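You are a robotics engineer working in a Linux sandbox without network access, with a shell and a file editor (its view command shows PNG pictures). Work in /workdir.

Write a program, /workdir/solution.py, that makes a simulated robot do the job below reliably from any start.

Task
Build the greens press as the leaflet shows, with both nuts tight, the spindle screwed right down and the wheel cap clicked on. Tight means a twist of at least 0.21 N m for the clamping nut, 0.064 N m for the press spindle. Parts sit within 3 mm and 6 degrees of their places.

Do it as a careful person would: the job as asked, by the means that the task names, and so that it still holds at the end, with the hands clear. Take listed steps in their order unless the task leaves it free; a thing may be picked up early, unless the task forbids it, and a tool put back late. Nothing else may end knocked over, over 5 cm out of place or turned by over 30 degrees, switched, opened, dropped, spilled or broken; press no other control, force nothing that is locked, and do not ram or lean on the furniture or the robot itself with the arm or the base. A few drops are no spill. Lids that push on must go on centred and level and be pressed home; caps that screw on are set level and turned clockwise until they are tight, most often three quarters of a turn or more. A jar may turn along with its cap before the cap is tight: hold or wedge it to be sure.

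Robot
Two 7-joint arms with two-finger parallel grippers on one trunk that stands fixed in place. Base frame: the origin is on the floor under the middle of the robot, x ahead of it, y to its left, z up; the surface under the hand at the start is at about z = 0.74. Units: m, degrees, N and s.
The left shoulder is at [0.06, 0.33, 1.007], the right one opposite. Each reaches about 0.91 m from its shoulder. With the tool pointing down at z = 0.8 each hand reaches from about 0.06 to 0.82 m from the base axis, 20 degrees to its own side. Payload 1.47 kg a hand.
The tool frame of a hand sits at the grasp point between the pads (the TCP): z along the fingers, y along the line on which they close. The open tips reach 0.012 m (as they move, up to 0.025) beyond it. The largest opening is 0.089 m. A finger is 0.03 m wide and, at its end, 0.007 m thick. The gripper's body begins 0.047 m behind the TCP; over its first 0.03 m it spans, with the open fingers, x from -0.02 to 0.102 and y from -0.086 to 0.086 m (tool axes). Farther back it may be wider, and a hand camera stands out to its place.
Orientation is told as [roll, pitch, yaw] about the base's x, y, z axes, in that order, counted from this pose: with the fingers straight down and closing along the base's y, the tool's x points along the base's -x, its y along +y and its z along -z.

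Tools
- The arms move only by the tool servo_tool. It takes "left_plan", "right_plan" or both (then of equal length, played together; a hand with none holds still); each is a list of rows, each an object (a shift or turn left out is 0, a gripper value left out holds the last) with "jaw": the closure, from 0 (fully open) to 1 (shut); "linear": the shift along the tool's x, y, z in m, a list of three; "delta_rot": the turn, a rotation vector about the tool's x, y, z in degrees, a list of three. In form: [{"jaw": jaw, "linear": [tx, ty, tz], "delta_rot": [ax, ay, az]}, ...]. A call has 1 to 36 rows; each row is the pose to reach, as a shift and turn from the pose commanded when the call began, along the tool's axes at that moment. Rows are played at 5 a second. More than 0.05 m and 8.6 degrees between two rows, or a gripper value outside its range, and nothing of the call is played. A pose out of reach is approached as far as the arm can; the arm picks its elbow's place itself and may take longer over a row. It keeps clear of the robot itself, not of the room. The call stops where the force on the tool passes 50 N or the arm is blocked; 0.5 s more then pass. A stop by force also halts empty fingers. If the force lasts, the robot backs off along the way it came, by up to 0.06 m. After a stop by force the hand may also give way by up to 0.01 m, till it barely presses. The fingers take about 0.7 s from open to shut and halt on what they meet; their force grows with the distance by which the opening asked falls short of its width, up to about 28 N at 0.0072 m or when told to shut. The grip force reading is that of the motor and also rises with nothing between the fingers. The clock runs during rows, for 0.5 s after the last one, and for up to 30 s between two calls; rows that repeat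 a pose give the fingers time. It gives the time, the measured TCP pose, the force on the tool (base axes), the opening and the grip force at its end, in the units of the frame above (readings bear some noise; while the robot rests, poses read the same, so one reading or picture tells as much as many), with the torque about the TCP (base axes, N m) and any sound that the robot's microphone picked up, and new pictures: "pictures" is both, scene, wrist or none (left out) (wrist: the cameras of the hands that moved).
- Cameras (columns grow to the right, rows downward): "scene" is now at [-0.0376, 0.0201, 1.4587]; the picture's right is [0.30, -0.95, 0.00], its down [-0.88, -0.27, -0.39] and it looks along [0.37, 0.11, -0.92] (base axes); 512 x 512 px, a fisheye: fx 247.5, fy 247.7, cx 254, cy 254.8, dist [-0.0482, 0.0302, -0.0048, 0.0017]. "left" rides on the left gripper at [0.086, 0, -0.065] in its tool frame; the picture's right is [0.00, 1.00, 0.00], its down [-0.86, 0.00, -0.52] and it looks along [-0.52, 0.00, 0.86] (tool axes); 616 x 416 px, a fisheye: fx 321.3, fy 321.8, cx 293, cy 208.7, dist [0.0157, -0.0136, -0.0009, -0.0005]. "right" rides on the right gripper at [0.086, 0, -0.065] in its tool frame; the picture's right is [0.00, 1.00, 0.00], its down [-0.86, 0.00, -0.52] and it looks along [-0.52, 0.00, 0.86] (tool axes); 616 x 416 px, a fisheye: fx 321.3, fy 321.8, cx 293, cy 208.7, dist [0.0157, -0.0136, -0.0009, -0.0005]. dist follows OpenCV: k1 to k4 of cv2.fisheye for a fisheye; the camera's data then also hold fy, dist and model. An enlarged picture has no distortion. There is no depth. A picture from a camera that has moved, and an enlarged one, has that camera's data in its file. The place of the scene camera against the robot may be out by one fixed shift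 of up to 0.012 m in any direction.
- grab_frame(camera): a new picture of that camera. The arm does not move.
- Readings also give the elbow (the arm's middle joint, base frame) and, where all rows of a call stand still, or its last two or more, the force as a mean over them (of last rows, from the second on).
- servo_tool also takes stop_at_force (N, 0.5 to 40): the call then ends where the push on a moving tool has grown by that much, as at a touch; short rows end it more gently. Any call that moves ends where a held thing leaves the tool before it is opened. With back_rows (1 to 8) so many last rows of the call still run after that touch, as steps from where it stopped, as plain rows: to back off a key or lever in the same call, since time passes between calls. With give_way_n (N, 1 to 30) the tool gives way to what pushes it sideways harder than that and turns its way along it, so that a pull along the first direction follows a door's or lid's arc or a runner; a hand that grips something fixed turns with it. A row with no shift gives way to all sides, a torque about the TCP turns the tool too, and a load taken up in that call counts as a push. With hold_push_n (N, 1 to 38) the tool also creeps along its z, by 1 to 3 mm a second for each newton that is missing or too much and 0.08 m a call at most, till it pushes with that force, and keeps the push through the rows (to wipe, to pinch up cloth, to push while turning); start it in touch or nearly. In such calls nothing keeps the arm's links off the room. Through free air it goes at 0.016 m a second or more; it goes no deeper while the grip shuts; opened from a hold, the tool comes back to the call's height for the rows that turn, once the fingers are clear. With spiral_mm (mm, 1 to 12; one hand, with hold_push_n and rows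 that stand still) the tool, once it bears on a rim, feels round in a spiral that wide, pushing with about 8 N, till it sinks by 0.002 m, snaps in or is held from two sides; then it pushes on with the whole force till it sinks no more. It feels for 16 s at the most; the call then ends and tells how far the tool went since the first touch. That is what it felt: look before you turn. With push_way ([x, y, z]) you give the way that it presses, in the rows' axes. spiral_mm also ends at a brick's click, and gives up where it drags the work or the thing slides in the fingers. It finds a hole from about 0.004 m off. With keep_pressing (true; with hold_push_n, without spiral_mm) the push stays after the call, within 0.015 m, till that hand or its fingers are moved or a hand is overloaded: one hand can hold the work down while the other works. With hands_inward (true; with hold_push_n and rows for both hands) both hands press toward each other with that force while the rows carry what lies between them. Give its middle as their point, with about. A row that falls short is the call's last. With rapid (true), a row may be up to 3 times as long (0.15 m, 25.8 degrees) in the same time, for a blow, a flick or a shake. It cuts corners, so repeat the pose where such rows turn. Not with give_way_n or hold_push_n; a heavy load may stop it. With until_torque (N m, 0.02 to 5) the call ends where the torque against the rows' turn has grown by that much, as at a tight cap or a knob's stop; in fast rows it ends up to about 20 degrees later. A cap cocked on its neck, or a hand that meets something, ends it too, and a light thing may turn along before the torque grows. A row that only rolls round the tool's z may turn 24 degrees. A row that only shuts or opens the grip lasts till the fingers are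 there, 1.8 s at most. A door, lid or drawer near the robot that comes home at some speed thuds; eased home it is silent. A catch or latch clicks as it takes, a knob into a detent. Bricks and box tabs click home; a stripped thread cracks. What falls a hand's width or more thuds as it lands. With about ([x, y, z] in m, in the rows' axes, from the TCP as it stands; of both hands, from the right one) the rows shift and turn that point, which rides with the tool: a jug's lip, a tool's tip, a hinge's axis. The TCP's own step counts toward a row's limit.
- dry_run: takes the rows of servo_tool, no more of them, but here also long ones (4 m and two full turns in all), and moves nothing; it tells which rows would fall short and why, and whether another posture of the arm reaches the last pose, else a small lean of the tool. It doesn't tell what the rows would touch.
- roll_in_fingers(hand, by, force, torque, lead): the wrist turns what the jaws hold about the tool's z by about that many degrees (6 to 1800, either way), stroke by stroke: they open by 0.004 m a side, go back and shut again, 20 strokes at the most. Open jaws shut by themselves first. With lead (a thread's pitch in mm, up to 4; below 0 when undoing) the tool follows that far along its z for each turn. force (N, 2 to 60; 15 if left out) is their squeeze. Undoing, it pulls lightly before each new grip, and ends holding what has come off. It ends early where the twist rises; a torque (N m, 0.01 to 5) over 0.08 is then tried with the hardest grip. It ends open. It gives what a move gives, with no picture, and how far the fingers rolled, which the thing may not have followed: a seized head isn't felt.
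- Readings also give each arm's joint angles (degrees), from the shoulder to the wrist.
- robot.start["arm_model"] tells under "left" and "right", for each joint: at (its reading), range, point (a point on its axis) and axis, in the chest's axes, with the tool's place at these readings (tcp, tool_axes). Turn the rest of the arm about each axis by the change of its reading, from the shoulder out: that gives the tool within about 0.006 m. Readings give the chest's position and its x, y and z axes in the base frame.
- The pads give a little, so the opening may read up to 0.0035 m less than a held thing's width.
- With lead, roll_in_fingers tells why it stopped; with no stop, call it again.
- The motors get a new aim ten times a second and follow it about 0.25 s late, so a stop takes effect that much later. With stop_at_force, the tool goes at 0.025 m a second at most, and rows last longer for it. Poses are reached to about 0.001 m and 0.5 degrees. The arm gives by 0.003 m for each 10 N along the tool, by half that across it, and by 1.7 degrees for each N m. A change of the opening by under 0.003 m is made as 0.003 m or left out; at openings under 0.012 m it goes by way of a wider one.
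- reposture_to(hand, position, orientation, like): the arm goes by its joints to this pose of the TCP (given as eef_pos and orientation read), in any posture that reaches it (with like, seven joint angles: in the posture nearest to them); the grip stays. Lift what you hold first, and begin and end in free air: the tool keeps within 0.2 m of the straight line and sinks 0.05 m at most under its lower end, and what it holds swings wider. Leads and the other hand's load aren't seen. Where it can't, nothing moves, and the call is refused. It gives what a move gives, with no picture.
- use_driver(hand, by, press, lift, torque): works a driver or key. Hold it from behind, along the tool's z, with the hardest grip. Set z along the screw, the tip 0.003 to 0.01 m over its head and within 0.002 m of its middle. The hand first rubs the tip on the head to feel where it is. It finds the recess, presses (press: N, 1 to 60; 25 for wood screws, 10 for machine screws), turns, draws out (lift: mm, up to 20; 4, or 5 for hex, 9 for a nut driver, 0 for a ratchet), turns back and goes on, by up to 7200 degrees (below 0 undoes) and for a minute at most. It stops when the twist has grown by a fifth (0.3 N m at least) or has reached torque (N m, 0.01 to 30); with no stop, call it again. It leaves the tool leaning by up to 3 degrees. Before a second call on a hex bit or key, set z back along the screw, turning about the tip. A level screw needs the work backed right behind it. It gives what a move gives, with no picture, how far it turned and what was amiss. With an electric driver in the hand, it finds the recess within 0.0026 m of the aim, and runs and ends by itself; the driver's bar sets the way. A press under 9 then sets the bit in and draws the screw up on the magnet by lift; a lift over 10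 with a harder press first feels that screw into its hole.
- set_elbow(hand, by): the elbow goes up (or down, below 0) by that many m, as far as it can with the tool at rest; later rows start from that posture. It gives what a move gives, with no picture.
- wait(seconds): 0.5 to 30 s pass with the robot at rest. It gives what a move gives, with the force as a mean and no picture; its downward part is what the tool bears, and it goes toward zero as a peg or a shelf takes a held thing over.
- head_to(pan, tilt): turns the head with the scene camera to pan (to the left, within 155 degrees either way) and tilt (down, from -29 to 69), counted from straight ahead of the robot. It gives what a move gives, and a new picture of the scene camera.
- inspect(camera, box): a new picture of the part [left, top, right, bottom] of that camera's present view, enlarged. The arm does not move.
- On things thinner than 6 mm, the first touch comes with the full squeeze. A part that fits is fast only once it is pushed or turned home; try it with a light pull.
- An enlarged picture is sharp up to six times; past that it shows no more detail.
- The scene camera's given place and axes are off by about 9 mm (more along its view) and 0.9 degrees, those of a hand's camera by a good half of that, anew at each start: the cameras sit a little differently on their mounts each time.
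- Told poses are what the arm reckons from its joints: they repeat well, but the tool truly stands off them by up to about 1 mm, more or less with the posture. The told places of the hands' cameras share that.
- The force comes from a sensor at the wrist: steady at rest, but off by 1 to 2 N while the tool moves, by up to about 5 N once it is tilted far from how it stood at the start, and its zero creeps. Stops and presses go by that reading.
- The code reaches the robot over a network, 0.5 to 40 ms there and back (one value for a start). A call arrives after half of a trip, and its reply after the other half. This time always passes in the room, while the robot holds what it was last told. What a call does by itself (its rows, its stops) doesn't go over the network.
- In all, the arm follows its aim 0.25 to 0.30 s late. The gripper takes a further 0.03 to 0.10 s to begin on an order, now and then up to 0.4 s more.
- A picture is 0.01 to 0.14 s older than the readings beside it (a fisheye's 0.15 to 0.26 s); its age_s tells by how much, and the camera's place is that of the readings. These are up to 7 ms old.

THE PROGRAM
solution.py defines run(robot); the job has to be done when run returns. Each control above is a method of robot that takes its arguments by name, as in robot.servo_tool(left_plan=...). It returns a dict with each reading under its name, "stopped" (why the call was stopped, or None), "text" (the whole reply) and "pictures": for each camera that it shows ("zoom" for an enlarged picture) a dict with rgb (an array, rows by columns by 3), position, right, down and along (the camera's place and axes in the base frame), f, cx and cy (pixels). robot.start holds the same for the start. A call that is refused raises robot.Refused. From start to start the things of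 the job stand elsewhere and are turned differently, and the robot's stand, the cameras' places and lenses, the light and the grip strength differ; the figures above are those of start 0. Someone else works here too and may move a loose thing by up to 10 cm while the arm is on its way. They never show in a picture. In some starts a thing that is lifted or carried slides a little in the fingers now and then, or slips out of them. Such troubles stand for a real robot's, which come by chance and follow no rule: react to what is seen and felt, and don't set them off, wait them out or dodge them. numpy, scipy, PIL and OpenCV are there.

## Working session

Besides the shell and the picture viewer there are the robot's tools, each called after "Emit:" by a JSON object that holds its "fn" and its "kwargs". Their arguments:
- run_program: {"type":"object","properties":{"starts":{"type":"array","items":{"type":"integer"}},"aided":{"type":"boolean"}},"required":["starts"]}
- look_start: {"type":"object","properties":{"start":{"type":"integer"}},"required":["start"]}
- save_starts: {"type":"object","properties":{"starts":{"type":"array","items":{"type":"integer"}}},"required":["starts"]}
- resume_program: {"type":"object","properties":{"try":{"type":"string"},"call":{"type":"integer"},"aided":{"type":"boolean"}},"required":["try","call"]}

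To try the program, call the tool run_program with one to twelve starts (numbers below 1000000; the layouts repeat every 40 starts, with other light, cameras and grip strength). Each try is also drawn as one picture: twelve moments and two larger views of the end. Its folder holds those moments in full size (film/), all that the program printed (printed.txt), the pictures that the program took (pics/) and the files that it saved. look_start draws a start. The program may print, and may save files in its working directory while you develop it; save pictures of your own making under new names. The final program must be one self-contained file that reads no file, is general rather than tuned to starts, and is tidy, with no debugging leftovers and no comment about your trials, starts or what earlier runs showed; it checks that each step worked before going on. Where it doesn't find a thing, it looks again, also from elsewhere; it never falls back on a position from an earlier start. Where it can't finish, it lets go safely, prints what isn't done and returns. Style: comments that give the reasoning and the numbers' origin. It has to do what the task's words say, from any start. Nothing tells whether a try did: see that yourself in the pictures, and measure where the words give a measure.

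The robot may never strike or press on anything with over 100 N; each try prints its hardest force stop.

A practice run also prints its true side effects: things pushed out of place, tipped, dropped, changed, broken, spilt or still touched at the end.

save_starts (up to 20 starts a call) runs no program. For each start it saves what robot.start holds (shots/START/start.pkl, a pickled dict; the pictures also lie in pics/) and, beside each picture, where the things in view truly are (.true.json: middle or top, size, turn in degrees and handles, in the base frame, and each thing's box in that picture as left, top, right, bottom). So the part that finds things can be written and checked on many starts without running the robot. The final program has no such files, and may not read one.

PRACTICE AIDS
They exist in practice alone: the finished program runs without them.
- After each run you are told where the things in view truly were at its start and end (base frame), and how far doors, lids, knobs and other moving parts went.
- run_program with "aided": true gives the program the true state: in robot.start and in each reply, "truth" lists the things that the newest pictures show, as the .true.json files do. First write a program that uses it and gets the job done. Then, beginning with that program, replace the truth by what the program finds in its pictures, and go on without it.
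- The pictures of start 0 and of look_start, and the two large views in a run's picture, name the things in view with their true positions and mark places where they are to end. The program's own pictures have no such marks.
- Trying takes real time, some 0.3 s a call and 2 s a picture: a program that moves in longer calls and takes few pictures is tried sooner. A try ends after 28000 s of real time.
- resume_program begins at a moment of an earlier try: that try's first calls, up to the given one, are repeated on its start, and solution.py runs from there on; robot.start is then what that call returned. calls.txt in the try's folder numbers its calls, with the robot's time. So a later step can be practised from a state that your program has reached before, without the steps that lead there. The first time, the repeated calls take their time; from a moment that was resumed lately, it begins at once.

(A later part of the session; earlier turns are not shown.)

```bash
cd /workdir; cat src/p3_vision*
```

```text
# --------------------------------------------------------------------------
# Pictures, and fitting shapes to the edges in them
# --------------------------------------------------------------------------

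# Bounds on (warmth, greenness, lightness): log ratios of the colour channels, counted from
# those of the blue table, which takes out the camera's colour cast and exposure.
COLOURS = {"table": ((-0.2, -0.07, -9), (0.13, 0.07, 9)),
           "white": ((0.22, -0.08, -0.15), (0.55, 0.08, 9)),
           "black": ((0.13, -0.08, -9), (0.55, 0.08, -0.3)),
           "metal": ((0.13, -0.08, -9), (0.55, 0.08, 9)),
           "green": ((-0.2, 0.12, -9), (0.4, 9, 9)),
           "red": ((0.55, -9, -9), (9, -0.17, 9)),
           "brass": ((0.5, 0.07, -9), (9, 9, 9)),
           "wood": ((0.58, -0.1, -9), (1.25, 0.1, 9))}


class View:
    """A picture with its camera. `hand` holds the balls of the hand that is in it."""

    def __init__(self, picture, fix=np.eye(4), hand=()):
        axes = np.array([picture["right"], picture["down"], picture["along"]], float).T
        self.told = frame(picture["position"], Rotation.from_matrix(axes).as_matrix())
        self.focal = np.array([picture["f"], picture.get("fy", picture["f"])])
        self.centre = np.array([picture["cx"], picture["cy"]])
        self.fisheye = picture.get("dist")
        self.rgb = np.asarray(picture["rgb"])
        # On a log scale an edge between two dark faces counts like one between bright ones.
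        self.tone = cv2.GaussianBlur(np.log(self.rgb.astype(np.float32) + 30), (0, 0), 0.8)
        self.hidden_by = []     # things that may stand in the way
        self.hand, self.colours = hand, {}
        self.correct(fix)

    def correct(self, fix):
        """Go from the camera's told pose to its true one, and blank out the fingers."""
        self.pose = self.told @ fix
        self.open = np.zeros(self.rgb.shape[:2], np.uint8)
        self.open[3:-3, 3:-3] = 1
        for *centre, radius in self.hand:
            local = carry(inverse(self.pose), centre)
            if local[2] > 0.5 * np.linalg.norm(local) > radius:
                ring = local + (radius + MM) * np.array([heading(a) for a in range(0, 360, 30)])
                cv2.fillConvexPoly(self.open, self.lens(ring).astype(np.int32), 0)

    def coloured(self, name):
        """A map that is 1 where the picture has this colour."""
        if not self.colours:
            red, green, blue = cv2.split(np.log(
                cv2.GaussianBlur(self.rgb.astype(np.float32), (0, 0), 0.7) + 12))
            hue = np.dstack([red - blue, green - (red + blue) / 2, (red + green + blue) / 3])
            # The table is the bluest large thing in sight.
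            table = hue[..., 0] < np.percentile(hue[..., 0], 8) + 0.08
            hue -= np.median(hue[table], axis=0)
            self.colours = {key: np.all((hue > low) & (hue < high), axis=2).astype(np.uint8)
                            for key, (low, high) in COLOURS.items()}
        return self.colours[name]

    def bend(self, angle):
        return 1 + sum(k * angle ** (2 * i + 2) for i, k in enumerate(self.fisheye))

    def lens(self, local):
        """Pixels of points given in the camera's frame."""
        if self.fisheye is None:
            flat = local[..., :2] / np.maximum(local[..., 2:], 1e-6)
        else:
            off = np.linalg.norm(local[..., :2], axis=-1, keepdims=True) + 1e-12
            angle = np.arctan2(off, local[..., 2:])
            flat = local[..., :2] / off * angle * self.bend(np.minimum(angle, 1.3))
        return flat * self.focal + self.centre

    def pixels(self, points):
        return self.lens(carry(inverse(self.pose), points))

    def on_level(self, pixels, z):
        """Where the rays through these pixels meet the height z."""
        flat = (np.asarray(pixels, float) - self.centre) / self.focal
        ahead = np.ones(flat.shape[:-1] + (1,))
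        if self.fisheye is not None:
            angle = bent = np.linalg.norm(flat, axis=-1, keepdims=True) + 1e-12
            for _ in range(6):
                angle = bent / self.bend(angle)
            flat, ahead = flat / bent * np.sin(angle), np.cos(angle)
        rays = np.concatenate([flat, ahead], axis=-1) @ self.pose[:3, :3].T
        return self.pose[:3, 3] + rays * (z - self.pose[2, 3]) / np.minimum(rays[..., 2:], -1e-3)

    def read(self, image, pixels):
        """Whether a map is set at these pixels; outside the picture it is not."""
        if not pixels.size:
            return np.zeros(pixels.shape[:-1], bool)
        grid = pixels.reshape(len(pixels) if pixels.ndim > 1 else 1, -1, 2).astype(np.float32)
        return cv2.remap(image, grid, None, cv2.INTER_NEAREST).reshape(pixels.shape[:-1]) > 0

    def shows(self, pixels):
        return self.read(self.open, pixels)

    def scale(self, point):
        """Pixels per metre at this point."""
        return self.focal[0] / np.linalg.norm(point - self.pose[:3, 3])

    def edges(self, shape, pose):
        """The edge points of a shape (in its frame) that this picture should show."""
        eye = self.pose[:3, 3]
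        spacing = np.clip(shape.radius / 18, 0.8 * MM, 4 * MM)
        points, ways = shape.edges(carry(inverse(pose), eye), spacing)
        keep = self.shows(self.pixels(carry(pose, points)))
        for other in self.hidden_by:
            back = inverse(other.pose)
            keep[keep] = ~other.shape.hides(carry(back @ pose, points[keep]), carry(back, eye))
        return points[keep], ways[keep]

    def outline(self, local_pose, points, ways):
        """Pixels and unit normals of edge points, for a pose in the camera's frame."""
        pixels = self.lens(carry(local_pose, points))
        along = self.lens(carry(local_pose, points + ways * 0.1 * MM)) - pixels
        along /= np.linalg.norm(along, axis=1, keepdims=True) + 1e-12
        return pixels, along[:, ::-1] * (1, -1)

    def nearest_edges(self, pixels, normals, reach):
        """Offset (px) along each normal to the likeliest edge, and how clear that edge is."""
        offsets = np.arange(-int(reach) - 3, int(reach) + 4)
        profile = 0
        for aside in (-1.5, 0, 1.5):        # three lines side by side average the grain away
            start = pixels + aside * normals[:, ::-1] * (1, -1)
            grid = (start[:, None] + offsets[:, None] * normals[:, None]).astype(np.float32)
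            profile = profile + cv2.remap(self.tone, grid, None, cv2.INTER_LINEAR,
                                          borderMode=cv2.BORDER_REPLICATE) / 3
        slope = np.linalg.norm(profile[:, 2:] - profile[:, :-2], axis=2) / 2
        before, here, after = slope[:, :-2], slope[:, 1:-1], slope[:, 2:]
        peak = (here >= before) & (here > after) & (here > 0.012)
        where = offsets[2:-2] + 0.5 * (after - before) / np.maximum(2 * here - before - after, 1e-6)
        clear = peak * here ** 2 / (here ** 2 + 0.035 ** 2)
        best = np.argmax(clear * np.exp(-2 * (where * peak / reach) ** 2), axis=1)
        rows = np.arange(len(pixels))
        return (where * peak)[rows, best], clear[rows, best]

    def edge_field(self, blur):
        """Edge direction at each pixel as a doubled angle, weighted by clearness and spread."""
        gx = cv2.Sobel(self.tone, -1, 1, 0, scale=1 / 8)
        gy = cv2.Sobel(self.tone, -1, 0, 1, scale=1 / 8)
        xx, yy, xy = (gx * gx).sum(2), (gy * gy).sum(2), (gx * gy).sum(2)
        field = np.dstack([xx - yy, 2 * xy]) / (xx + yy + 0.05 ** 2)[..., None]
        return cv2.GaussianBlur(field, (0, 0), blur)


def search(views, shape, guess, span, yaws=(0,)):
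    """The best pose on a grid of level shifts (up to `span`) and turns about the vertical."""
    step = max(span / 10, 0.5 * MM)
    line = np.arange(-span, span + step / 2, step)
    shifts = np.stack(np.meshgrid(line, line, [0.0]), axis=-1).reshape(-1, 3)
    poses = [frame(guess[:3, 3], (turn("Z", yaw) @ guess)[:3, :3]) for yaw in yaws]
    scores = np.zeros((len(poses), len(shifts))) - 1e-3 * np.linalg.norm(shifts, axis=1)
    for view in views:
        field = view.edge_field(max(1.0, 0.7 * step * view.scale(guess[:3, 3])))
        for score, pose in zip(scores, poses):
            points, ways = view.edges(shape, pose)
            if len(points) >= 10:
                _, normals = view.outline(inverse(view.pose) @ pose, points, ways)
                doubled = np.c_[normals[:, 0] ** 2 - normals[:, 1] ** 2, 2 * normals.prod(axis=1)]
                grid = view.pixels(carry(pose, points) + shifts[:, None]).astype(np.float32)
                score += (cv2.remap(field, grid, None, cv2.INTER_LINEAR) * doubled).sum(2).mean(1)
    best_pose, best_shift = np.unravel_index(scores.argmax(), scores.shape)
    return shift(*shifts[best_shift]) @ poses[best_pose]


def adjust(sightings, sigma, reach):
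    """Robust least squares on the distances between model edges and picture edges.

    A sighting is (view, shape, place); place(x) gives the shape's pose in that
    camera's frame for the unknowns x, which are expected within `sigma` of 0.
    Edges are first sought within `reach` (m), then ever closer.
    Returns x and the share of the model's edges that the pictures confirm."""
    sigma = np.asarray(sigma, float)
    free, x = np.flatnonzero(sigma), np.zeros(len(sigma))
    support = 0.0
    for stage in np.geomspace(reach, 0.4 * MM, 4):
        samples = [view.edges(shape, view.pose @ place(x)) for view, shape, place in sightings]
        for _ in range(3):
            rows, misses, hits = [np.diag(1 / sigma[free])], [-x[free] / sigma[free]], []
            for (view, _, place), (points, ways) in zip(sightings, samples):
                if len(points) < 10:
                    continue
                pose = place(x)
                scale = view.focal[0] / np.linalg.norm(carry(pose, points.mean(0)))
                window = max(2.0, stage * scale)
                pixels, normals = view.outline(pose, points, ways)
                offset, clear = view.nearest_edges(pixels, normals, window)
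                hits.append((clear > 0.2) & (np.abs(offset) < max(1.2, 0.35 * MM * scale)))
                # Errors along an edge go together: a picture counts as 16 points, each good
                # to a third of the window.
                weight = (np.sqrt(clear * 16 / len(points)) * 3 / window) / (1 + (2 * offset / window) ** 2)
                slopes = []
                for i in free:
                    step = np.eye(len(x))[i] * sigma[i] * 1e-3
                    moved = view.lens(carry(place(x + step), points)) - pixels
                    slopes.append((moved * normals).sum(1) / step[i])
                rows.append(np.array(slopes).T * weight[:, None])
                misses.append(offset * weight)
            x[free] += np.linalg.lstsq(np.vstack(rows), np.concatenate(misses), rcond=None)[0]
            support = float(np.concatenate(hits).mean()) if hits else 0.0
    return x, support


def fit(views, shape, guess, sigma, reach=2 * MM, axes=np.eye(3)):
    """Refine a pose. `sigma` tells how far it may shift along and turn about `axes`."""
    pivot = frame(carry(guess, (0, 0, shape.height / 2)), axes)

    def moved(x):
        return pivot @ small(x) @ inverse(pivot) @ guess

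    x, support = adjust([(v, shape, lambda x, v=v: inverse(v.pose) @ moved(x)) for v in views],
                        sigma, reach)
    return moved(x), support


def calibrate(views, thing, span):
    """The correction of a hand camera's pose, from views of one thing lying on the table.

    Seen from several sides, the thing seems to stand in several places; the
    correction is the one that makes them agree. It is sought within `span`.
    Also returns the thing's pose and whether the views bear the result out."""
    shape, seen, supports = thing.shape, [], []
    for view in views:
        # Most of the error lies along the view, where it changes the apparent size.
        guesses = [search([view], shape, shift(z=dz) @ thing.pose, 2.5 * span, thing.likely_turns(3))
                   for dz in np.linspace(-span, span, 5)]
        pose, support = max((fit([view], shape, guess, [0.005] * 3 + [0.5, 0.5, 3]) for guess in guesses),
                            key=lambda result: result[1])
        seen.append(inverse(view.pose) @ pose)
        supports.append(support)

    # The camera's correction, about 5 mm and half a degree by the robot's description,
    # then the thing's shift and turn on the table.
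    sigma = np.array([0.006, 0.006, 0.01, 0.5, 0.5, 0.5, 0.02, 0.02, 0, 0, 0, 3])

    def misses(x):      # in units of what one picture and the arm's own reckoning are good to
        return np.array([as_step(inverse(view.pose @ small(x[:6]) @ local) @ thing.pose @ small(x[6:]))
                         for view, local in zip(views, seen)]) / [0.0004, 0.0004, 0.0004, 1, 1, 0.2]

    x = sigma * least_squares(lambda u: np.r_[misses(u * sigma).ravel(), u], np.zeros(12), loss="soft_l1").x
    agreed = min(supports) > 0.6 and np.abs(misses(x)).max() < 5
    return small(x[:6]), thing.pose @ small(x[6:]), agreed
```

```bash
cd /workdir; cat src/p4_find* src/p5_arm*
```

```text
# --------------------------------------------------------------------------
# Finding things anywhere on the table: first by colour, then by their edges
# --------------------------------------------------------------------------

class Survey:
    """Views of the table, laid over a grid of cells and layers above it."""

    CELL, LAYER = 2.5 * MM, 8 * MM
    AREA = ((0.1, 1.05), (-0.55, 0.95))     # a little more than the hands reach, in x and y

    def __init__(self, views):
        self.views, self.layers, self.maps = views, {}, {}
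        self.grid = np.stack(np.meshgrid(*[np.arange(*span, self.CELL) for span in self.AREA],
                                         indexing="ij"), axis=-1)
        # The table top is the convex hull of the larger patches of its colour.
        blue = sum(view.read(view.coloured("table"), pixels) * weight - 0.5 * weight
                   for view, (pixels, weight) in zip(views, self.layer(0))) > 0
        blue = cv2.morphologyEx(blue.astype(np.uint8), cv2.MORPH_OPEN, np.ones((9, 9)))
        self.table = np.zeros_like(blue)
        if blue.any():
            cv2.fillConvexPoly(self.table, cv2.convexHull(cv2.findNonZero(blue)), 1)
        # How far each cell is from the table's edge; negative outside.
        self.inland = self.CELL * (cv2.distanceTransform(self.table, cv2.DIST_L2, 3)
                                   - cv2.distanceTransform(1 - self.table, cv2.DIST_L2, 3))

    def layer(self, number):
        """For each view, the pixels of a layer's cells and how much they count."""
        if number not in self.layers:
            points = np.insert(self.grid, 2, TABLE + (number + 0.5) * self.LAYER, axis=2)
            self.layers[number] = []
            for view in self.views:
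                pixels, rays = view.pixels(points).astype(np.float32), view.pose[:3, 3] - points
                # Steep views count most, since little is hidden from them.
                steep = (rays[..., 2] / np.linalg.norm(rays, axis=2)).astype(np.float32) ** 6
                self.layers[number].append((pixels, steep * (steep > 0.02) * view.shows(pixels)))
        return self.layers[number]

    def evidence(self, colour, number):
        """Two maps: that a cell is filled with this colour, and that it is free of it.

        One view that sees the table or a wooden holder through a cell proves it free.
        Beyond the table's edge the grey floor tells little either way."""
        if (colour, number) not in self.maps:
            filled, total, free = 0, 1e-3, 0
            for view, (pixels, weight) in zip(self.views, self.layer(number)):
                own = view.read(view.coloured(colour), pixels)
                ground = view.read(view.coloured("table") | view.coloured("wood"), pixels)
                filled, total = filled + own * weight, total + weight
                free = np.maximum(free, (weight > 0) * ~own * np.float32(0.4 + 0.6 * ground))
            self.maps[colour, number] = (filled / total * np.float32(0.7 + 0.3 * self.table),
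                                         np.where(self.table, free, np.float32(0.8)))
        return self.maps[colour, number]

    def average(self, colour, kind, points):
        """The mean evidence at these points, with their origin put on each cell in turn."""
        return sum(np.roll(self.evidence(colour, int(max(0, z) / self.LAYER))[kind],
                           (-round(x / self.CELL), -round(y / self.CELL)), axis=(0, 1))
                   for x, y, z in points) / len(points)

    def room(self, things):
        """A map of how far each cell is from these things, up to 0.1 m."""
        room = np.full(self.table.shape, 0.1)
        for thing in things:
            near = np.abs(self.grid - thing.middle()[:2]).max(axis=2) < thing.shape.radius + 0.1
            floor = np.insert(self.grid[near], 2, TABLE + 2 * MM, axis=1)
            room[near] = np.minimum(room[near], thing.shape.distance(carry(inverse(thing.pose), floor)))
        return room

    def matches(self, shape, rest, allowed, count):
        """The allowed places where the shape's colour fills it and the table shows round it."""
        bulk = carry(rest, shape.body)
        # The border: points a little outside the shape, as seen from above.
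        ways = np.random.default_rng(0).uniform(0, 360, len(bulk))
        border = bulk + (5 * MM + shape.radius / 8) * np.array([heading(way) for way in ways])
        plumb = border[:, None] * (1, 1, 0) + np.linspace((0, 0, MM), (0, 0, bulk[:, 2].max()), 30)
        gaps = shape.distance(carry(inverse(rest), plumb)).min(axis=1)
        border = border[gaps > 0.6 * gaps.max()][:32]

        span = max(1, shape.period) if lean(rest) % 180 < 1 else 360
        size = np.linalg.norm(bulk[:, :2], axis=1).max()
        yaws = np.arange(0, span, np.clip(0.5 / size, 5, 20))
        # Squaring the border's share tells a whole thing from the rim of a larger one.
        scores = np.array([self.average(shape.colour, 0, carry(turn("Z", yaw), bulk[:32])) * allowed
                           * self.average(shape.colour, 1, carry(turn("Z", yaw), border)) ** 2 for yaw in yaws])
        for _ in range(count):
            k, i, j = np.unravel_index(scores.argmax(), scores.shape)
            if scores[k, i, j] < 0.2:
                break
            yield scores[k, i, j], Thing(shape, standing(*self.grid[i, j], TABLE, yaws[k]) @ rest)
            near = np.linalg.norm(self.grid - self.grid[i, j], axis=2) < max(0.02, size / 2)
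            scores[(np.abs(wrap(yaws - yaws[k], span)) < 95)[:, None, None] & near] = 0

    def detect(self, shape, known, about, within):
        """Likely things of this shape, besides the known ones, as (score, thing); the best first."""
        # Only the wooden block shares its place with another thing.
        allowed = ((self.room([other for other in known if other.shape is not BLOCK]) > 0)
                   & (self.inland > (-0.01 if shape in (SPINDLE, LEAFLET) else 0.01))
                   & (np.linalg.norm(self.grid - about[:2], axis=2) < within))
        results = []
        for rest in shape.rests:
            # The floor and the wall beside the table are grey and white, which makes for false leads.
            for colour, thing in self.matches(shape, rest, allowed, 14 if shape in (SPINDLE, SPACER) else 5):
                body = carry(thing.pose, shape.body)
                views = sorted(self.views, key=lambda v: v.scale(thing.middle())
                               * v.shows(v.pixels(body)).mean())[-2:]
                for view in views:
                    view.hidden_by = known
                span = 6 * MM + max(shape.radius, shape.height * np.sin(np.radians(lean(rest)))) / 8
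                thing.pose, support = fit(
                    views, shape, search(views, shape, thing.pose, span, thing.likely_turns(8)),
                    [0.005, 0.005, 0, 0, 0, 4], span / 3)
                # What is mostly hidden may match by chance.
                eye = views[-1].pose[:3, 3]
                hidden = np.any([other.shape.hides(carry(inverse(other.pose), body), carry(inverse(other.pose), eye))
                                 for other in known if other.shape is LEAFLET] + [np.zeros(len(body), bool)], axis=0)
                results.append((colour * support * (1 - hidden.mean()), thing))
        found = []
        for score, thing in sorted(results, key=lambda result: -result[0]):
            if not any(thing.overlaps(other) for other in known + [other for _, other in found]):
                found.append((score, thing))
        return found

# --------------------------------------------------------------------------
# The arms
# --------------------------------------------------------------------------

OPEN = 0.089            # the largest opening
FLIP = turn("X", 180)   # from upright axes to those of a tool that points down
UPPER_ARM, FOREARM = 0.298, 0.351       # from the arm model
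LONGEST = 0.642         # shoulder to wrist: their sum, less a reserve
MARGIN = 0.02           # kept from everything on the way; the arm cuts corners by half of that
CRUISE = TABLE + 0.16   # an empty hand goes above any loose part, in case one has been moved


class Trouble(Exception):
    """A step went wrong; it may be tried again."""


def hand_pose(position, camera_way, tilt=0.0, roll=0.0):
    """A tool pose, told by the bearing from the fingers to the hand camera.

    A positive tilt swings the fingers toward that bearing, which lifts the camera."""
    return shift(*position) @ turn("ZYX", camera_way, -tilt, roll) @ FLIP


class Arm:
    def __init__(self, robot, side):
        self.robot, self.side = robot, side
        self.sign = 1 if side == "left" else -1
        self.shoulder = np.array([0.06, 0.33 * self.sign, 1.007])
        self.heard = []                         # the sounds that came with its moves
        self.read(robot.start)
        self.lens = View(robot.start["pictures"][side])
        self.mount = inverse(self.pose) @ self.lens.told
        self.fix = np.eye(4)                    # from the told camera pose to the true one
        self.load, self.grip = None, None       # the thing held, and its pose in the tool's frame
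        self.held_width = 0.0                   # the opening when it was gripped
        self.grip_support = 0.0                 # how well a picture then matched that pose

    def read(self, reply):
        """Take in the readings of a reply. Returns why the arm stopped early, if it did."""
        roll, pitch, yaw = reply[self.side + "_orientation"]
        self.pose = (shift(*reply[self.side + "_eef_pos"]) @ turn("ZYX", yaw, pitch, roll)
                     @ turn("Y", 180))
        self.width = reply[self.side + "_width"]
        self.force = np.array(reply[self.side + "_contact_force"])
        self.joints = np.array(reply[self.side + "_joint angles"])
        self.reply = reply
        self.heard += [line for line in reply["text"].splitlines() if line.startswith("heard")]
        return reply["stopped"]

    # ---- reach

    def wrist(self, pose):
        """The wrist's centre: 247 mm behind the TCP and 76 mm inward (from the arm model)."""
        along = pose[:3, 2]
        flange = pose[:3, 3] - 0.247 * along
        inward = -heading(self.outward(flange))
        inward -= along * np.dot(inward, along)
        return flange + 0.076 * inward / (np.linalg.norm(inward) + 1e-9)

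    def outward(self, point):
        return bearing(np.asarray(point) - self.shoulder)

    def strain(self, pose):
        """How awkward a pose is, from about 0 (easy) to 3; infinite if it is out of reach."""
        span = self.wrist(pose) - self.shoulder
        stretch = np.linalg.norm(span)
        if not 0.2 < stretch < LONGEST:
            return np.inf
        # With the elbow up, the forearm's axis dips under the line from shoulder to wrist.
        dip = np.arccos((stretch ** 2 + FOREARM ** 2 - UPPER_ARM ** 2) / (2 * stretch * FOREARM)) + 0.22
        slope = np.arcsin(span[2] / stretch) - dip
        level = heading(bearing(span)) @ pose[:3, :3]
        forearm = level * np.cos(slope) + pose[2, :3] * np.sin(slope)
        # The last two joints. The wrist may also bend backward, past straight.
        bend = np.degrees(np.arccos(np.clip(forearm[2], -1, 1)))
        twist = abs(bearing(forearm * np.sign(np.dot(forearm[:2], level[:2]))))
        if twist > 150:         # the joint ends at 175 degrees, and the elbow may stand aside
            return np.inf
        return (twist / 150) ** 2 + max(0, stretch - 0.59) / 0.04 + max(0, 20 - bend) / 40

    def cost(self, pose):
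        """The strain, plus a penalty for a hand that doesn't point down."""
        _, tilt, roll = np.abs(self.angles(pose))
        return np.inf if max(tilt, roll) > 75 else self.strain(pose) + tilt / 70 + roll / 30

    def bulk(self):
        """The hand as it is now, in the terms that `balls` takes."""
        return (self.width,) if self.load is None else (self.width, self.load.shape, self.grip)

    def balls(self, pose, opening, shape=None, grip=None):
        """Balls that fill the hand, the forearm and the load, in the base frame."""
        wrist = self.wrist(pose)
        parts = [carry_balls(pose, hand_balls(opening)),
                 [(*wrist + (self.shoulder - wrist) * share, 0.06) for share in (0, 0.15, 0.3, 0.45)]]
        if shape is not None:
            parts.append(np.c_[carry(pose @ grip, shape.body), np.zeros(len(shape.body))])
        return np.vstack(parts)

    # ---- paths

    def angles(self, pose):
        """Camera bearing, tilt and roll. The last joint is at mid range with the
        camera pointing outward, so the bearing is counted from there."""
        way, tilt, roll = Rotation.from_matrix((pose @ FLIP)[:3, :3]).as_euler("ZYX", degrees=True)
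        middle = self.outward(pose[:3, 3])
        return np.array([middle + wrap(way - middle), -tilt, roll])

    def line(self, start, end, step=0.03):
        """Rows from one pose to another; a row may be 50 mm and 8.6 degrees long."""
        a, b = self.angles(start), self.angles(end)
        count = int(max(1, np.ceil(np.linalg.norm(end[:3, 3] - start[:3, 3]) / step),
                        np.ceil(np.abs(b - a).sum() / 7)))
        return [hand_pose(start[:3, 3] + (end[:3, 3] - start[:3, 3]) * i / count,
                          *(a + (b - a) * i / count)) for i in range(1, count + 1)]

    def raised(self, pose, things, margin, *hand):
        """The pose lifted until the hand (opening, load, grip) is clear of everything."""
        balls, lift = self.balls(pose, *hand), 0.0
        while (gap := clearance(balls + (0, 0, lift, 0), things)) < margin:
            lift += max(margin - gap, 4 * MM)
        return shift(z=lift) @ pose

    def route(self, goal, things, *hand):
        """Rows that lead to the goal over whatever is in the way, or None.

        Far out the arm can neither rise nor turn much, so it may draw in first."""
        def drawn_in(pose, limit):
            excess = np.linalg.norm((pose[:3, 3] - self.shoulder)[:2]) - limit
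            return shift(*-max(0, excess) * heading(self.outward(pose[:3, 3]))) @ pose

        for limit in (1.0, 0.66, 0.58, 0.5, 0.42):
            stops = [self.pose, drawn_in(self.pose, limit), drawn_in(goal, limit), goal]
            path = [self.pose] + [pose for a, b in zip(stops, stops[1:]) if not np.allclose(a, b)
                                 for pose in self.line(a, b)]
            gone = np.r_[0, np.cumsum([apart(a, b) for a, b in zip(path, path[1:])])]
            left, first, last = gone[-1] - gone, self.pose[2, 3], goal[2, 3]
            if len(hand) > 1:       # a load goes low, so that it comes to no harm if it falls
                level = np.max([first - gone, last - left, np.full(len(path), min(first, last))], axis=0)
            else:
                level = np.maximum(np.linspace(first, last, len(path)),
                                   np.minimum(np.minimum(first + gone, last + left), CRUISE))
            path = [shift(z=z - pose[2, 3]) @ pose for z, pose in zip(level, path)]
            lifts = np.array([self.raised(pose, things, MARGIN, *hand)[2, 3] for pose in path]) - level
            # Be up one row before each obstacle, and don't dive between two of them.
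            needs = maximum_filter1d(np.where(lifts > 0, level + lifts, 0), 3)
            level = np.maximum(level, np.minimum(np.maximum.accumulate(needs),
                                                 np.maximum.accumulate(needs[::-1])[::-1]))
            path = [self.pose] + [shift(z=z - pose[2, 3]) @ pose for z, pose in zip(level, path)] + [goal]
            rows = [pose for a, b in zip(path, path[1:]) if not np.allclose(a, b, atol=1e-5)
                    for pose in self.line(a, b, 0.04)]
            if all(np.linalg.norm(self.wrist(pose) - self.shoulder) < LONGEST + 4 * MM for pose in rows):
                return rows + [goal]
        return None

    # ---- moving

    def play(self, poses, opening=None, **options):
        """Run through these poses. Returns why the arm stopped early, if it did.

        Rows are counted from the measured pose, so that no error is carried along."""
        while poses:
            steps = []
            for pose in poses[:36]:     # a call takes 36 rows, and turns of under half a circle
                steps.append(as_step(inverse(self.pose) @ pose))
                if np.linalg.norm(steps[-1][3:]) > 150:
                    break
            rows = [{"linear": s[:3].tolist(), "delta_rot": s[3:].tolist()} for s in steps]
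            if opening is not None:
                rows[0]["jaw"] = float(np.clip(1 - opening / OPEN, 0, 1))
            if stopped := self.read(self.robot.servo_tool(**{self.side + "_plan": rows}, **options)):
                return stopped
            last, poses = poses[len(rows) - 1], poses[len(rows):]
            miss = np.abs(as_step(inverse(last) @ self.pose))
            if poses and (miss[:3].max() > 5 * MM or miss[3:].sum() > 1.5):
                return "the arm fell short"
        return None

    def move(self, target, step=0.03, **options):
        rows = self.line(self.pose, target, step)
        return self.play(rows + rows[-1:], **options)

    def set_jaws(self, opening):
        self.play([self.pose], opening)

    def push(self, force, **options):
        """Press straight down with this force."""
        return self.play([self.pose] * 5, hold_push_n=force, push_way=(-self.pose[2, :3]).tolist(), **options)

    def holds(self, width):
        """Whether the opening fits a part of this width; the pads give by up to 3.5 mm."""
        return max(width - 4.5 * MM, 0.5 * MM) < self.width < width + 4 * MM

    def lost_load(self):
        return self.width < self.held_width - 3 * MM

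    def travel(self, goal, things, opening=None):
        """Go to a pose in free air, over whatever stands between."""
        hand = (max(self.width, opening or 0), *self.bulk()[1:])
        rows = self.route(goal, [thing for thing in things if thing is not self.load], *hand)
        if rows is None:
            raise Trouble(f"the {self.side} hand finds no way")
        stopped = self.play(rows, opening)
        if not stopped and np.linalg.norm(self.pose[:3, 3] - goal[:3, 3]) > 2 * MM:
            stopped = self.move(goal)
        if stopped or np.linalg.norm(self.pose[:3, 3] - goal[:3, 3]) > 5 * MM:
            raise Trouble(f"the {self.side} hand didn't arrive: {stopped}")
        # The elbow drifts sideways as the hand turns, and in the end a shoulder joint would run out.
        if abs(self.joints[2]) > 40:
            self.read(self.robot.set_elbow(hand=self.side, by=0.2))

    def twisted(self):
        """Whether the shoulder has flipped over, which leaves its joints close to their ends."""
        return abs(self.joints[2]) > 80

    def untwist(self):
        """Go to the same pose with the elbow up and the shoulder's joints near their middles."""
        self.read(self.robot.reposture_to(
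            hand=self.side, position=self.reply[self.side + "_eef_pos"],
            orientation=self.reply[self.side + "_orientation"], like=[0, -25, 0, 120, 0, 85, 0]))

    def unwind(self):
        """Roll the last joint to the middle of its range; a pure roll may take 24 degrees a row."""
        angle = self.joints[6] * self.sign
        count = int(abs(angle) / 20) + 1
        self.play([self.pose @ turn("Z", angle * (i + 1) / count) for i in range(count)])

    # ---- seeing

    def view(self, picture):
        return View(picture, self.fix, carry_balls(self.pose, hand_balls(self.width)))

    def settle(self):
        """A picture is a quarter of a second old, and then the arm was still up to 1 mm short."""
        self.read(self.robot.wait(seconds=0.5))

    def picture(self):
        self.settle()
        return self.view(self.robot.grab_frame(camera=self.side)["pictures"][self.side])

    def close_up(self, points, margin):
        """A picture of these points and a margin round them, enlarged as far as they fit into it."""
        self.lens.pose = self.pose @ self.mount @ self.fix
        pixels = self.lens.pixels(points)
        size = np.array(self.lens.rgb.shape[1::-1])
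        low, high = np.clip(pixels.min(0), 0, size), np.clip(pixels.max(0), 0, size)
        # A sixfold enlargement is the most that adds detail.
        half = max((high - low).max() / 2 + margin * self.lens.scale(points.mean(0)), size[0] / 12)
        if half > 0.45 * size[1]:
            return self.picture()
        middle = np.clip((low + high) / 2, half, size - half)
        box = [int(v) for v in np.r_[middle - half, middle + half]]
        self.settle()
        return self.view(self.robot.inspect(camera=self.side, box=box)["pictures"]["zoom"])
```

```bash
cd /workdir; cat src/p6_plan* src/p7_cell*
```

```text
# --------------------------------------------------------------------------
# Choosing how to hold a part
# --------------------------------------------------------------------------

PAD = 15 * MM           # half the width of a finger
SLANTS = (0, 10, 20, 30, 40, 50, -15, -30)      # of the fingers against a part that stays upright
SLANTS_TO_FIT = (0, 10, 20, 30, -15, -30)       # a steep hand is surer when it has to push
ANY_SLANT = range(-120, 121, 10)


class Grasp:
    """One way for an arm to hold a part. `hold` is the tool's pose in the part's frame."""

    def __init__(self, arm, thing, pinch, spin, slant, roomy):
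        self.arm, self.thing, self.pinch, self.spin, self.roomy = arm, thing, pinch, spin, roomy
        self.opening = pinch.width + (16 if roomy else 8) * MM
        # Slanted pads reach down only with a corner, so a low part is taken near that corner.
        tool, tip = hand_pose((0, 0, 0), 0, slant), tip_length(pinch.width)
        aside = -np.clip(slant / 30, -1, 1) * max(0, PAD - 1.2 * pinch.bite) * (abs(slant) < 55)
        contact = carry(tool, (aside, 0, tip - pinch.bite))
        lowest = carry(tool, [(-PAD, 0, tip), (PAD, 0, tip)])[:, 2].min()
        self.hold = turn("Z", spin) @ shift(pinch.at[0] - contact[0], pinch.at[1], pinch.low - lowest) @ tool
        self.pose = thing.pose @ self.hold
        self.clear = None

    def cost(self):
        lopsided = abs(self.pinch.at[0]) / 0.05
        return self.arm.cost(self.pose) + lopsided + (0 if self.roomy else 0.5)

    def fits(self, things):
        """Whether the hand has room here, open and shut, and can rise from here with the part."""
        if self.clear is None:
            wide, shut = (self.arm.balls(self.pose, width) for width in (self.opening, self.pinch.width))
            both = np.vstack([wide, shut])
            both[both[:, 3] > 20 * MM, 3] += (10 if self.roomy else 0) * MM     # all but the fingers
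            self.clear = (min(clearance(wide, [self.thing]), clearance(both, things)) > 0.5 * MM
                          and np.isfinite(self.arm.strain(self.arm.raised(
                              self.pose, things, MARGIN, self.pinch.width, self.thing.shape, inverse(self.hold)))))
        return self.clear


def plan_move(part, goal, arms, things, slants):
    """The easiest pair of grasps (pick, place) that takes a part to the goal pose, or None."""
    shape, there = part.shape, Thing(part.shape, goal)
    things = [thing for thing in things if thing is not part]
    upright = lean(part.pose) < 20 and lean(goal) < 20
    pairs = []
    for arm, pinch, slant in product(arms, shape.pinches[:1] if upright and shape is SPINDLE else shape.pinches,
                                     slants if upright else ANY_SLANT):
        for roomy in (True, False):
            picks, places = ([(cost, grasp) for spin in pinch.spins if np.isfinite(
                cost := (grasp := Grasp(arm, thing, pinch, spin, slant, roomy)).cost())]
                for thing in (part, there))
            # The part's symmetry lets it be put down turned by any multiple of its period.
            period = max(1, shape.period)
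            pairs += [(a + b, pick, place) for (a, pick), (b, place) in product(picks, places)
                      if (pick.spin - place.spin) % period == 0]
    pairs.sort(key=lambda pair: pair[0])
    return next(((pick, place) for _, pick, place in pairs if pick.fits(things) and place.fits(things)), None)


# --------------------------------------------------------------------------
# The workplace: finding parts, picking them up and putting them down
# --------------------------------------------------------------------------

# What to look for and how many. Things of a rare colour or a large size come first,
# so that they can't be mistaken for the later ones.
KIT = {BEAM: 2, WHEEL: 1, STAND: 1, DISH: 1, PLATE: 1, CUP: 1, TRIVET: 1, LEAFLET: 1,
       SLEEVE: 2, BLOCK: 1, BUSH: 1, NUT: 2, WASHER: 2, CAP: 1, SPACER: 2, SPINDLE: 1}
# From these places, a third of a metre up, the hand cameras see all that the hands reach.
LOOKOUTS = {"right": [(0.72, -0.22), (0.42, -0.2)],
            "left": [(0.42, 0.55), (0.7, 0.55), (0.69, 0.18), (0.44, 0.18)]}
# Where a camera is checked from: height, bearing and distance aside. Turning the hand shows up an
# error in the camera's place, going aside one in its roll, and coming closer one in its aim.
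FAR = [(0.23, -110, -0.07), (0.23, 0, 0), (0.23, 110, 0.07)]        # high enough to clear the rods
NEAR = [(0.055, -110, 0), (0.11, 0, -0.07), (0.055, 0, 0), (0.11, 0, 0.07), (0.055, 110, 0)]
SEEN = 0.45         # the share of its edges that a thing must show to count as being there
GLIMPSED = 0.3      # the same for a part that has just been felt to be there
TOUCH = 5           # N: well above the force reading's noise, well below what the pads hold


class Workplace:
    def __init__(self, robot):
        self.robot = robot
        self.arms = [Arm(robot, "right"), Arm(robot, "left")]
        self.things = []        # everything known to be on the table
        self.loose = []         # those of them that are still to be fitted
        self.letdowns = []      # where a closer look didn't find what was expected
        self.survey, self.rounds = None, 0

    # ---- taking turns

    def park(self, arm):
        """Move a hand up and out to its own side, clear of the table and the other arm."""
        home = hand_pose((0.33, 0.55 * arm.sign, 1.1), 40 * arm.sign)
        if apart(arm.pose, home) > 0.02:
            arm.travel(home, self.things, OPEN)
        if arm.twisted():
            arm.untwist()

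    def go(self, arm, pose, opening=None):
        for other in self.arms:
            if other is not arm or (arm.twisted() and arm.load is None):
                self.park(other)
        arm.travel(pose, self.things, opening)

    def others(self, part):
        return [thing for thing in self.things if thing is not part]

    # ---- looking over the table

    def look_round(self, arm):
        """Pictures of the arm's side of the table; each round sees it from a new angle."""
        swing = (0, 1, -1)[self.rounds % 3]
        views = []
        for x, y in LOOKOUTS[arm.side]:
            self.go(arm, hand_pose((x - 0.02 * abs(swing), y + 0.05 * swing, 1.08), -20 * swing, 24), OPEN)
            views.append(arm.picture())
        return views

    def calibrate(self, arm, thing, stations, span):
        """Correct the hand camera's pose by views of a flat part. Returns whether it worked."""
        views, middle = [], thing.pose[:3, 3]
        for height, way, aside in stations:
            way += arm.outward(middle)
            pose = hand_pose(middle + aside * heading(way + 90) + (0, 0, height), way)
            self.go(arm, arm.raised(pose, self.things, MARGIN, OPEN))
            views.append(arm.close_up(thing.points(), 2 * span + 2 * MM))
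            views[-1].hidden_by = self.others(thing)
        fix, pose, agreed = calibrate(views, thing, span)
        if agreed:
            arm.fix, thing.pose = arm.fix @ fix, pose
        return agreed

    def take_stock(self):
        """Calibrate the cameras and find everything."""
        views, marks = [], {}
        for arm in self.arms:
            arm.unwind()
        for arm in self.arms:
            while arm not in marks:
                own = self.look_round(arm)
                survey = Survey(own)
                # A hand that points down reaches 0.65 m with ease.
                flat = (thing for shape in (WHEEL, BEAM, TRIVET)
                        for score, thing in survey.detect(shape, [], arm.shoulder, 0.65) if score > 0.35)
                mark = next((thing for thing in flat if self.calibrate(arm, thing, FAR, 12 * MM)), None)
                if mark is not None:
                    marks[arm] = mark
                elif self.rounds < 3:
                    self.rounds += 1
                else:
                    raise Trouble(f"the {arm.side} camera finds no part to check itself on")
            for view in own:
                view.correct(arm.fix)
            views += own
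        self.list_kit(views)
        # Now that the obstacles are known, the cameras can be checked from close by.
        for arm, mark in reversed(marks.items()):
            flat = sorted((thing for thing in self.loose if thing.shape in (WHEEL, BEAM)),
                          key=lambda thing: apart(thing.pose, mark.pose))
            any(self.calibrate(arm, thing, NEAR, 2 * MM) for thing in flat
                if np.linalg.norm((thing.middle() - arm.shoulder)[:2]) < 0.68)

    def missing(self, shape):
        return KIT[shape] - sum(thing.shape is shape for thing in self.things)

    def list_kit(self, views):
        """Add what these views show of the missing things to the known ones."""
        self.survey = Survey(views)
        for shape in KIT:
            for _ in range(self.missing(shape)):
                self.pick_out(shape)

    def pick_out(self, shape):
        """Add the likeliest thing of this shape in the latest survey to the known ones."""
        stand = next((thing for thing in self.things if thing.shape is STAND), None)
        # The leaflet matters only if it stands by the press; nothing beyond a metre is in reach.
        area = (stand.pose[:3, 3], 0.4) if shape is LEAFLET and stand else (np.zeros(3), 1.0)
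        known = [thing for thing in self.things if not (shape is SLEEVE and thing.shape is PEG)]
        found = [(score * 0.5 ** sum(apart(thing.pose, pose) < 0.02 for pose in self.letdowns), thing)
                 for score, thing in self.survey.detect(shape, known, *area)]
        score, thing = max(found, key=lambda pair: pair[0], default=(0, None))
        if score < 0.12:
            return
        self.things.append(thing)
        if shape.pinches:
            self.loose.append(thing)
        if shape is SLEEVE and thing.pose[2, 3] > TABLE + 4 * MM:
            self.things.append(Thing(PEG, standing(*thing.pose[:2, 3])))

    def forget(self, thing):
        self.things, self.loose = self.others(thing), [part for part in self.loose if part is not thing]

    def find(self, shape):
        """The loose things of this shape. If one is missing, the table is looked over again."""
        for looks in range(4):
            known = [thing for thing in (self.loose if shape.pinches else self.things) if thing.shape is shape]
            if known and (looks or not self.missing(shape)):
                return known
            if looks < 3:
                self.rounds += 1
                self.list_kit([view for arm in self.arms for view in self.look_round(arm)])
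        raise Trouble(f"the {shape.name} is nowhere to be seen")

    # ---- looking closely

    def measure(self, views, thing, span, turns=0):
        """The pose of a thing that rests where it is thought to, give or take `span`, and its support."""
        for view in views:
            view.hidden_by = self.others(thing)
        guess = search(views, thing.shape, thing.pose, span, thing.likely_turns(turns))
        pose, support = fit(views, thing.shape, guess, [0.003, 0.003, 0.001, 0, 0, 3 if turns else 0])
        # One picture tells the distance poorly, so go along the line of sight to the known height.
        seen = carry(pose, views[0].edges(thing.shape, pose)[0] if support else [(0, 0, 0)])
        ray = seen.mean(0) - views[0].pose[:3, 3] if len(seen) else np.array([0, 0, -1])
        return shift(*ray * (guess[2, 3] - pose[2, 3]) / ray[2]) @ pose, support

    def hover(self, arm, pose, part):
        """Above a grasp: the open hand is clear of everything and its tips are over the part."""
        top = carry(part.pose, part.shape.body)[:, 2].max()
        tips = carry(pose, [(x, 0, tip_length(OPEN)) for x in (-PAD, PAD)])[:, 2].min()
        return arm.raised(shift(z=max(0, top + MARGIN - tips)) @ pose, self.things, MARGIN, OPEN)

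    def sight(self, grasp):
        """Go above a part and measure it. Returns whether it lies as the grasp expects."""
        arm, part = grasp.arm, grasp.thing
        self.go(arm, self.hover(arm, grasp.pose, part), OPEN)
        view = arm.close_up(part.points(), 15 * MM)
        pose, support = self.measure([view], part, 10 * MM, 8)
        if support < SEEN:
            self.letdowns.append(part.pose)
            self.forget(part)
            raise Trouble(f"the {part.shape.name} isn't where it was")
        moved, part.pose = apart(pose, part.pose), pose
        return moved < 6 * MM

    def feel_load(self, arm, view):
        """Check how the part lies in the fingers. Returns whether it has slid."""
        part = arm.load
        part.pose = arm.pose @ arm.grip
        pose, support = self.measure([view], part, 3 * MM, 1)
        if apart(pose, part.pose) < 0.8 * MM and support > arm.grip_support - 0.2:
            return False
        # Between the pads it can only sink, and swing about the line on which they close.
        axes = turn("Z", bearing(arm.pose[:3, 1]) - 90)[:3, :3]
        pose, support = max((fit([view], part.shape, shift(z=-drop * MM) @ part.pose,
                                 [0.0002, 0.0002, 0.004, 0, 6, 0], 4 * MM, axes) for drop in (0, 4, 8)),
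                            key=lambda result: result[1])
        if support > SEEN:
            part.pose, arm.grip, arm.grip_support = pose, inverse(arm.pose) @ pose, support
        return True

    # ---- handling

    def take(self, grasp):
        """Come down on a part from above, shut the fingers on it and lift it clear."""
        arm, part, width = grasp.arm, grasp.thing, grasp.pinch.width
        target = part.pose @ grasp.hold
        above = frame(np.r_[target[:2, 3], arm.pose[2, 3]], target[:3, :3])
        arm.set_jaws(grasp.opening)
        arm.play(arm.line(arm.pose, above) + arm.line(above, target, 5 * MM) + [target], stop_at_force=TOUCH)
        if arm.pose[2, 3] - target[2, 3] > 2 * MM:
            raise Trouble(f"the fingers met something on their way to the {part.shape.name}")
        arm.set_jaws(0)
        if not arm.holds(width):
            raise Trouble(f"the fingers shut to {arm.width / MM:.0f} mm on the {part.shape.name}")
        # The pads have centred the part between them; while it still rests, its height is sure.
        grip = inverse(arm.pose) @ part.pose
        grip[1, 3] = inverse(grasp.hold)[1, 3]
        part.pose = arm.pose @ grip
        pose, support = self.measure([arm.close_up(part.points(), 6 * MM)], part, 3 * MM, 2)
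        arm.load, arm.held_width, arm.grip_support = part, arm.width, support
        arm.grip = inverse(arm.pose) @ pose if support > SEEN else grip
        stopped = arm.move(arm.raised(arm.pose, self.others(part), MARGIN, *arm.bulk()), 0.015)
        if stopped or arm.lost_load():
            raise Trouble(f"the {part.shape.name} didn't come along: {stopped}")

    def aim_at(self, arm, seat, mate):
        """Carry the load above its seat and line it up, by one picture of both it and its mate.

        Returns the seat as that picture shows it."""
        part = arm.load
        self.go(arm, arm.raised(seat @ inverse(arm.grip), self.others(part), MARGIN, *arm.bulk()))
        part.pose = arm.pose @ arm.grip
        view = arm.close_up(np.vstack([part.points(), carry(seat, part.shape.body)]), 12 * MM)
        self.feel_load(arm, view)
        if mate is not None:
            pose, support = self.measure([view], mate, 3 * MM)
            if support > SEEN:
                seat = pose @ inverse(mate.pose) @ seat
        arm.move(shift(z=part.pose[2, 3] - seat[2, 3]) @ seat @ inverse(arm.grip))
        return seat

    def lower(self, arm, seat):
        """Lower the load to its seat; where it catches on a rim, feel for the way in."""
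        part, goal, free = arm.load, seat @ inverse(arm.grip), arm.force
        # A wide part touches early, since it hangs up to two degrees askew.
        slack = 2 * MM + part.shape.radius / 28
        for force in [TOUCH] + [2 * TOUCH] * 5:     # a part on a rod rubs a little
            before = arm.pose[2, 3]
            arm.move(shift(z=-MM) @ goal, 3 * MM, stop_at_force=force)
            if before - arm.pose[2, 3] < 1.5 * MM and arm.pose[2, 3] - goal[2, 3] > slack:
                arm.push(8, spiral_mm=4)
            if arm.lost_load():
                raise Trouble(f"the {part.shape.name} left the fingers")
            if arm.pose[2, 3] - goal[2, 3] < slack:
                return
            # The arm gives by 0.15 mm a newton across the tool; going that way ends the rubbing.
            goal[:2, 3] = arm.pose[:2, 3]
            arm.move(shift(*(arm.force - free)[:2] * 0.15 * MM) @ arm.pose)
        raise Trouble(f"the {part.shape.name} sticks {(arm.pose[2, 3] - goal[2, 3]) / MM:.0f} mm above its seat")

    def let_go(self, arm, seat, opening):
        """Open the fingers, rise, and measure where the part has come to rest."""
        part, arm.load = arm.load, None
        part.pose = frame(np.r_[(arm.pose @ arm.grip)[:2, 3], seat[2, 3]], seat[:3, :3])
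        arm.set_jaws(opening)
        arm.move(self.hover(arm, arm.pose, part), 0.015)
        arm.set_jaws(OPEN)
        pose, support = self.measure([arm.close_up(part.points(), 10 * MM)], part, 4 * MM, 4)
        if support < GLIMPSED:
            self.forget(part)
            raise Trouble(f"the {part.shape.name} isn't where it was put")
        part.pose = pose

    def move_part(self, pick, place, mate=None, drop=0.0):
        """One pick and place; the part is let go `drop` above its seat.

        If it doesn't lie as the grasp expects, it is left there for a new plan."""
        arm, part = pick.arm, pick.thing
        if not self.sight(pick):
            return
        self.take(pick)
        seat = self.aim_at(arm, place.pose @ inverse(pick.hold), mate)
        self.lower(arm, shift(z=drop) @ seat)
        if drop:
            # A long part swings between the pads before the wrist feels that one end has caught.
            self.feel_load(arm, arm.close_up(carry(arm.pose @ arm.grip, part.shape.body), 0))
            if lean(part.pose) > 2:
                raise Trouble(f"the {part.shape.name} has caught at one end")
        self.let_go(arm, seat, pick.opening)

    def recover(self):
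        """After a mishap, get both hands empty and up in the clear."""
        for arm in self.arms:
            if arm.load is not None and arm.lost_load():
                self.forget(arm.load)
                arm.load = None
            if arm.load is not None:
                arm.move(arm.raised(arm.pose, self.others(arm.load), MARGIN, *arm.bulk()), 0.01)
                self.put_aside(arm)
            else:
                arm.set_jaws(min(OPEN, arm.width + 8 * MM))
                arm.move(arm.raised(shift(z=0.01) @ arm.pose, self.things, MARGIN, OPEN), 0.015)

    def put_aside(self, arm):
        """Set the load down on a free place of the table, with the grip that the hand has on it."""
        part, opening = arm.load, arm.width + 10 * MM
        for spot, rest in product(self.spare_places(part), (np.eye(4), *part.shape.rests)):
            seats = [spot @ turn("Z", yaw) @ rest for yaw in range(0, 360, 30)]
            seat = min(seats, key=lambda seat: arm.cost(seat @ inverse(arm.grip)))
            pose = seat @ inverse(arm.grip)
            if np.isfinite(arm.cost(pose)) and clearance(arm.balls(pose, opening), self.others(part)) > 0:
                self.lower(arm, self.aim_at(arm, seat, None))
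                return self.let_go(arm, seat, opening)
        raise Trouble(f"there is no room to put the {part.shape.name} down")

    def spare_places(self, part):
        """Free places on the table for this part, those first that are nearest to both shoulders."""
        survey = self.survey
        size = max(part.shape.radius, part.shape.height / 2)
        room = np.minimum(survey.room(self.others(part)), survey.inland - 0.02)
        far = np.max([np.linalg.norm(survey.grid - arm.shoulder[:2], axis=2) for arm in self.arms], axis=0)
        cost = np.where(room > min(size + 0.015, 0.09), np.abs(far - 0.58) - room, np.inf)
        for _ in range(5):
            cell = np.unravel_index(cost.argmin(), cost.shape)
            if np.isfinite(cost[cell]):
                yield standing(*survey.grid[cell])
                cost[np.linalg.norm(survey.grid - survey.grid[cell], axis=2) < 0.07] = np.inf

    def next_move(self, part, seat, arm, slants):
        """The grasps of the first move on the way to the seat, and whether it ends there."""
        if moves := plan_move(part, seat, [arm], self.things, slants):
            return moves, True
        for spot in self.spare_places(part):
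            if (plan_move(Thing(part.shape, spot), seat, [arm], self.others(part), slants)
                    and (moves := plan_move(part, spot, self.arms, self.things, SLANTS))):
                return moves, False
        raise Trouble(f"no hand can take the {part.shape.name} to its place")
```

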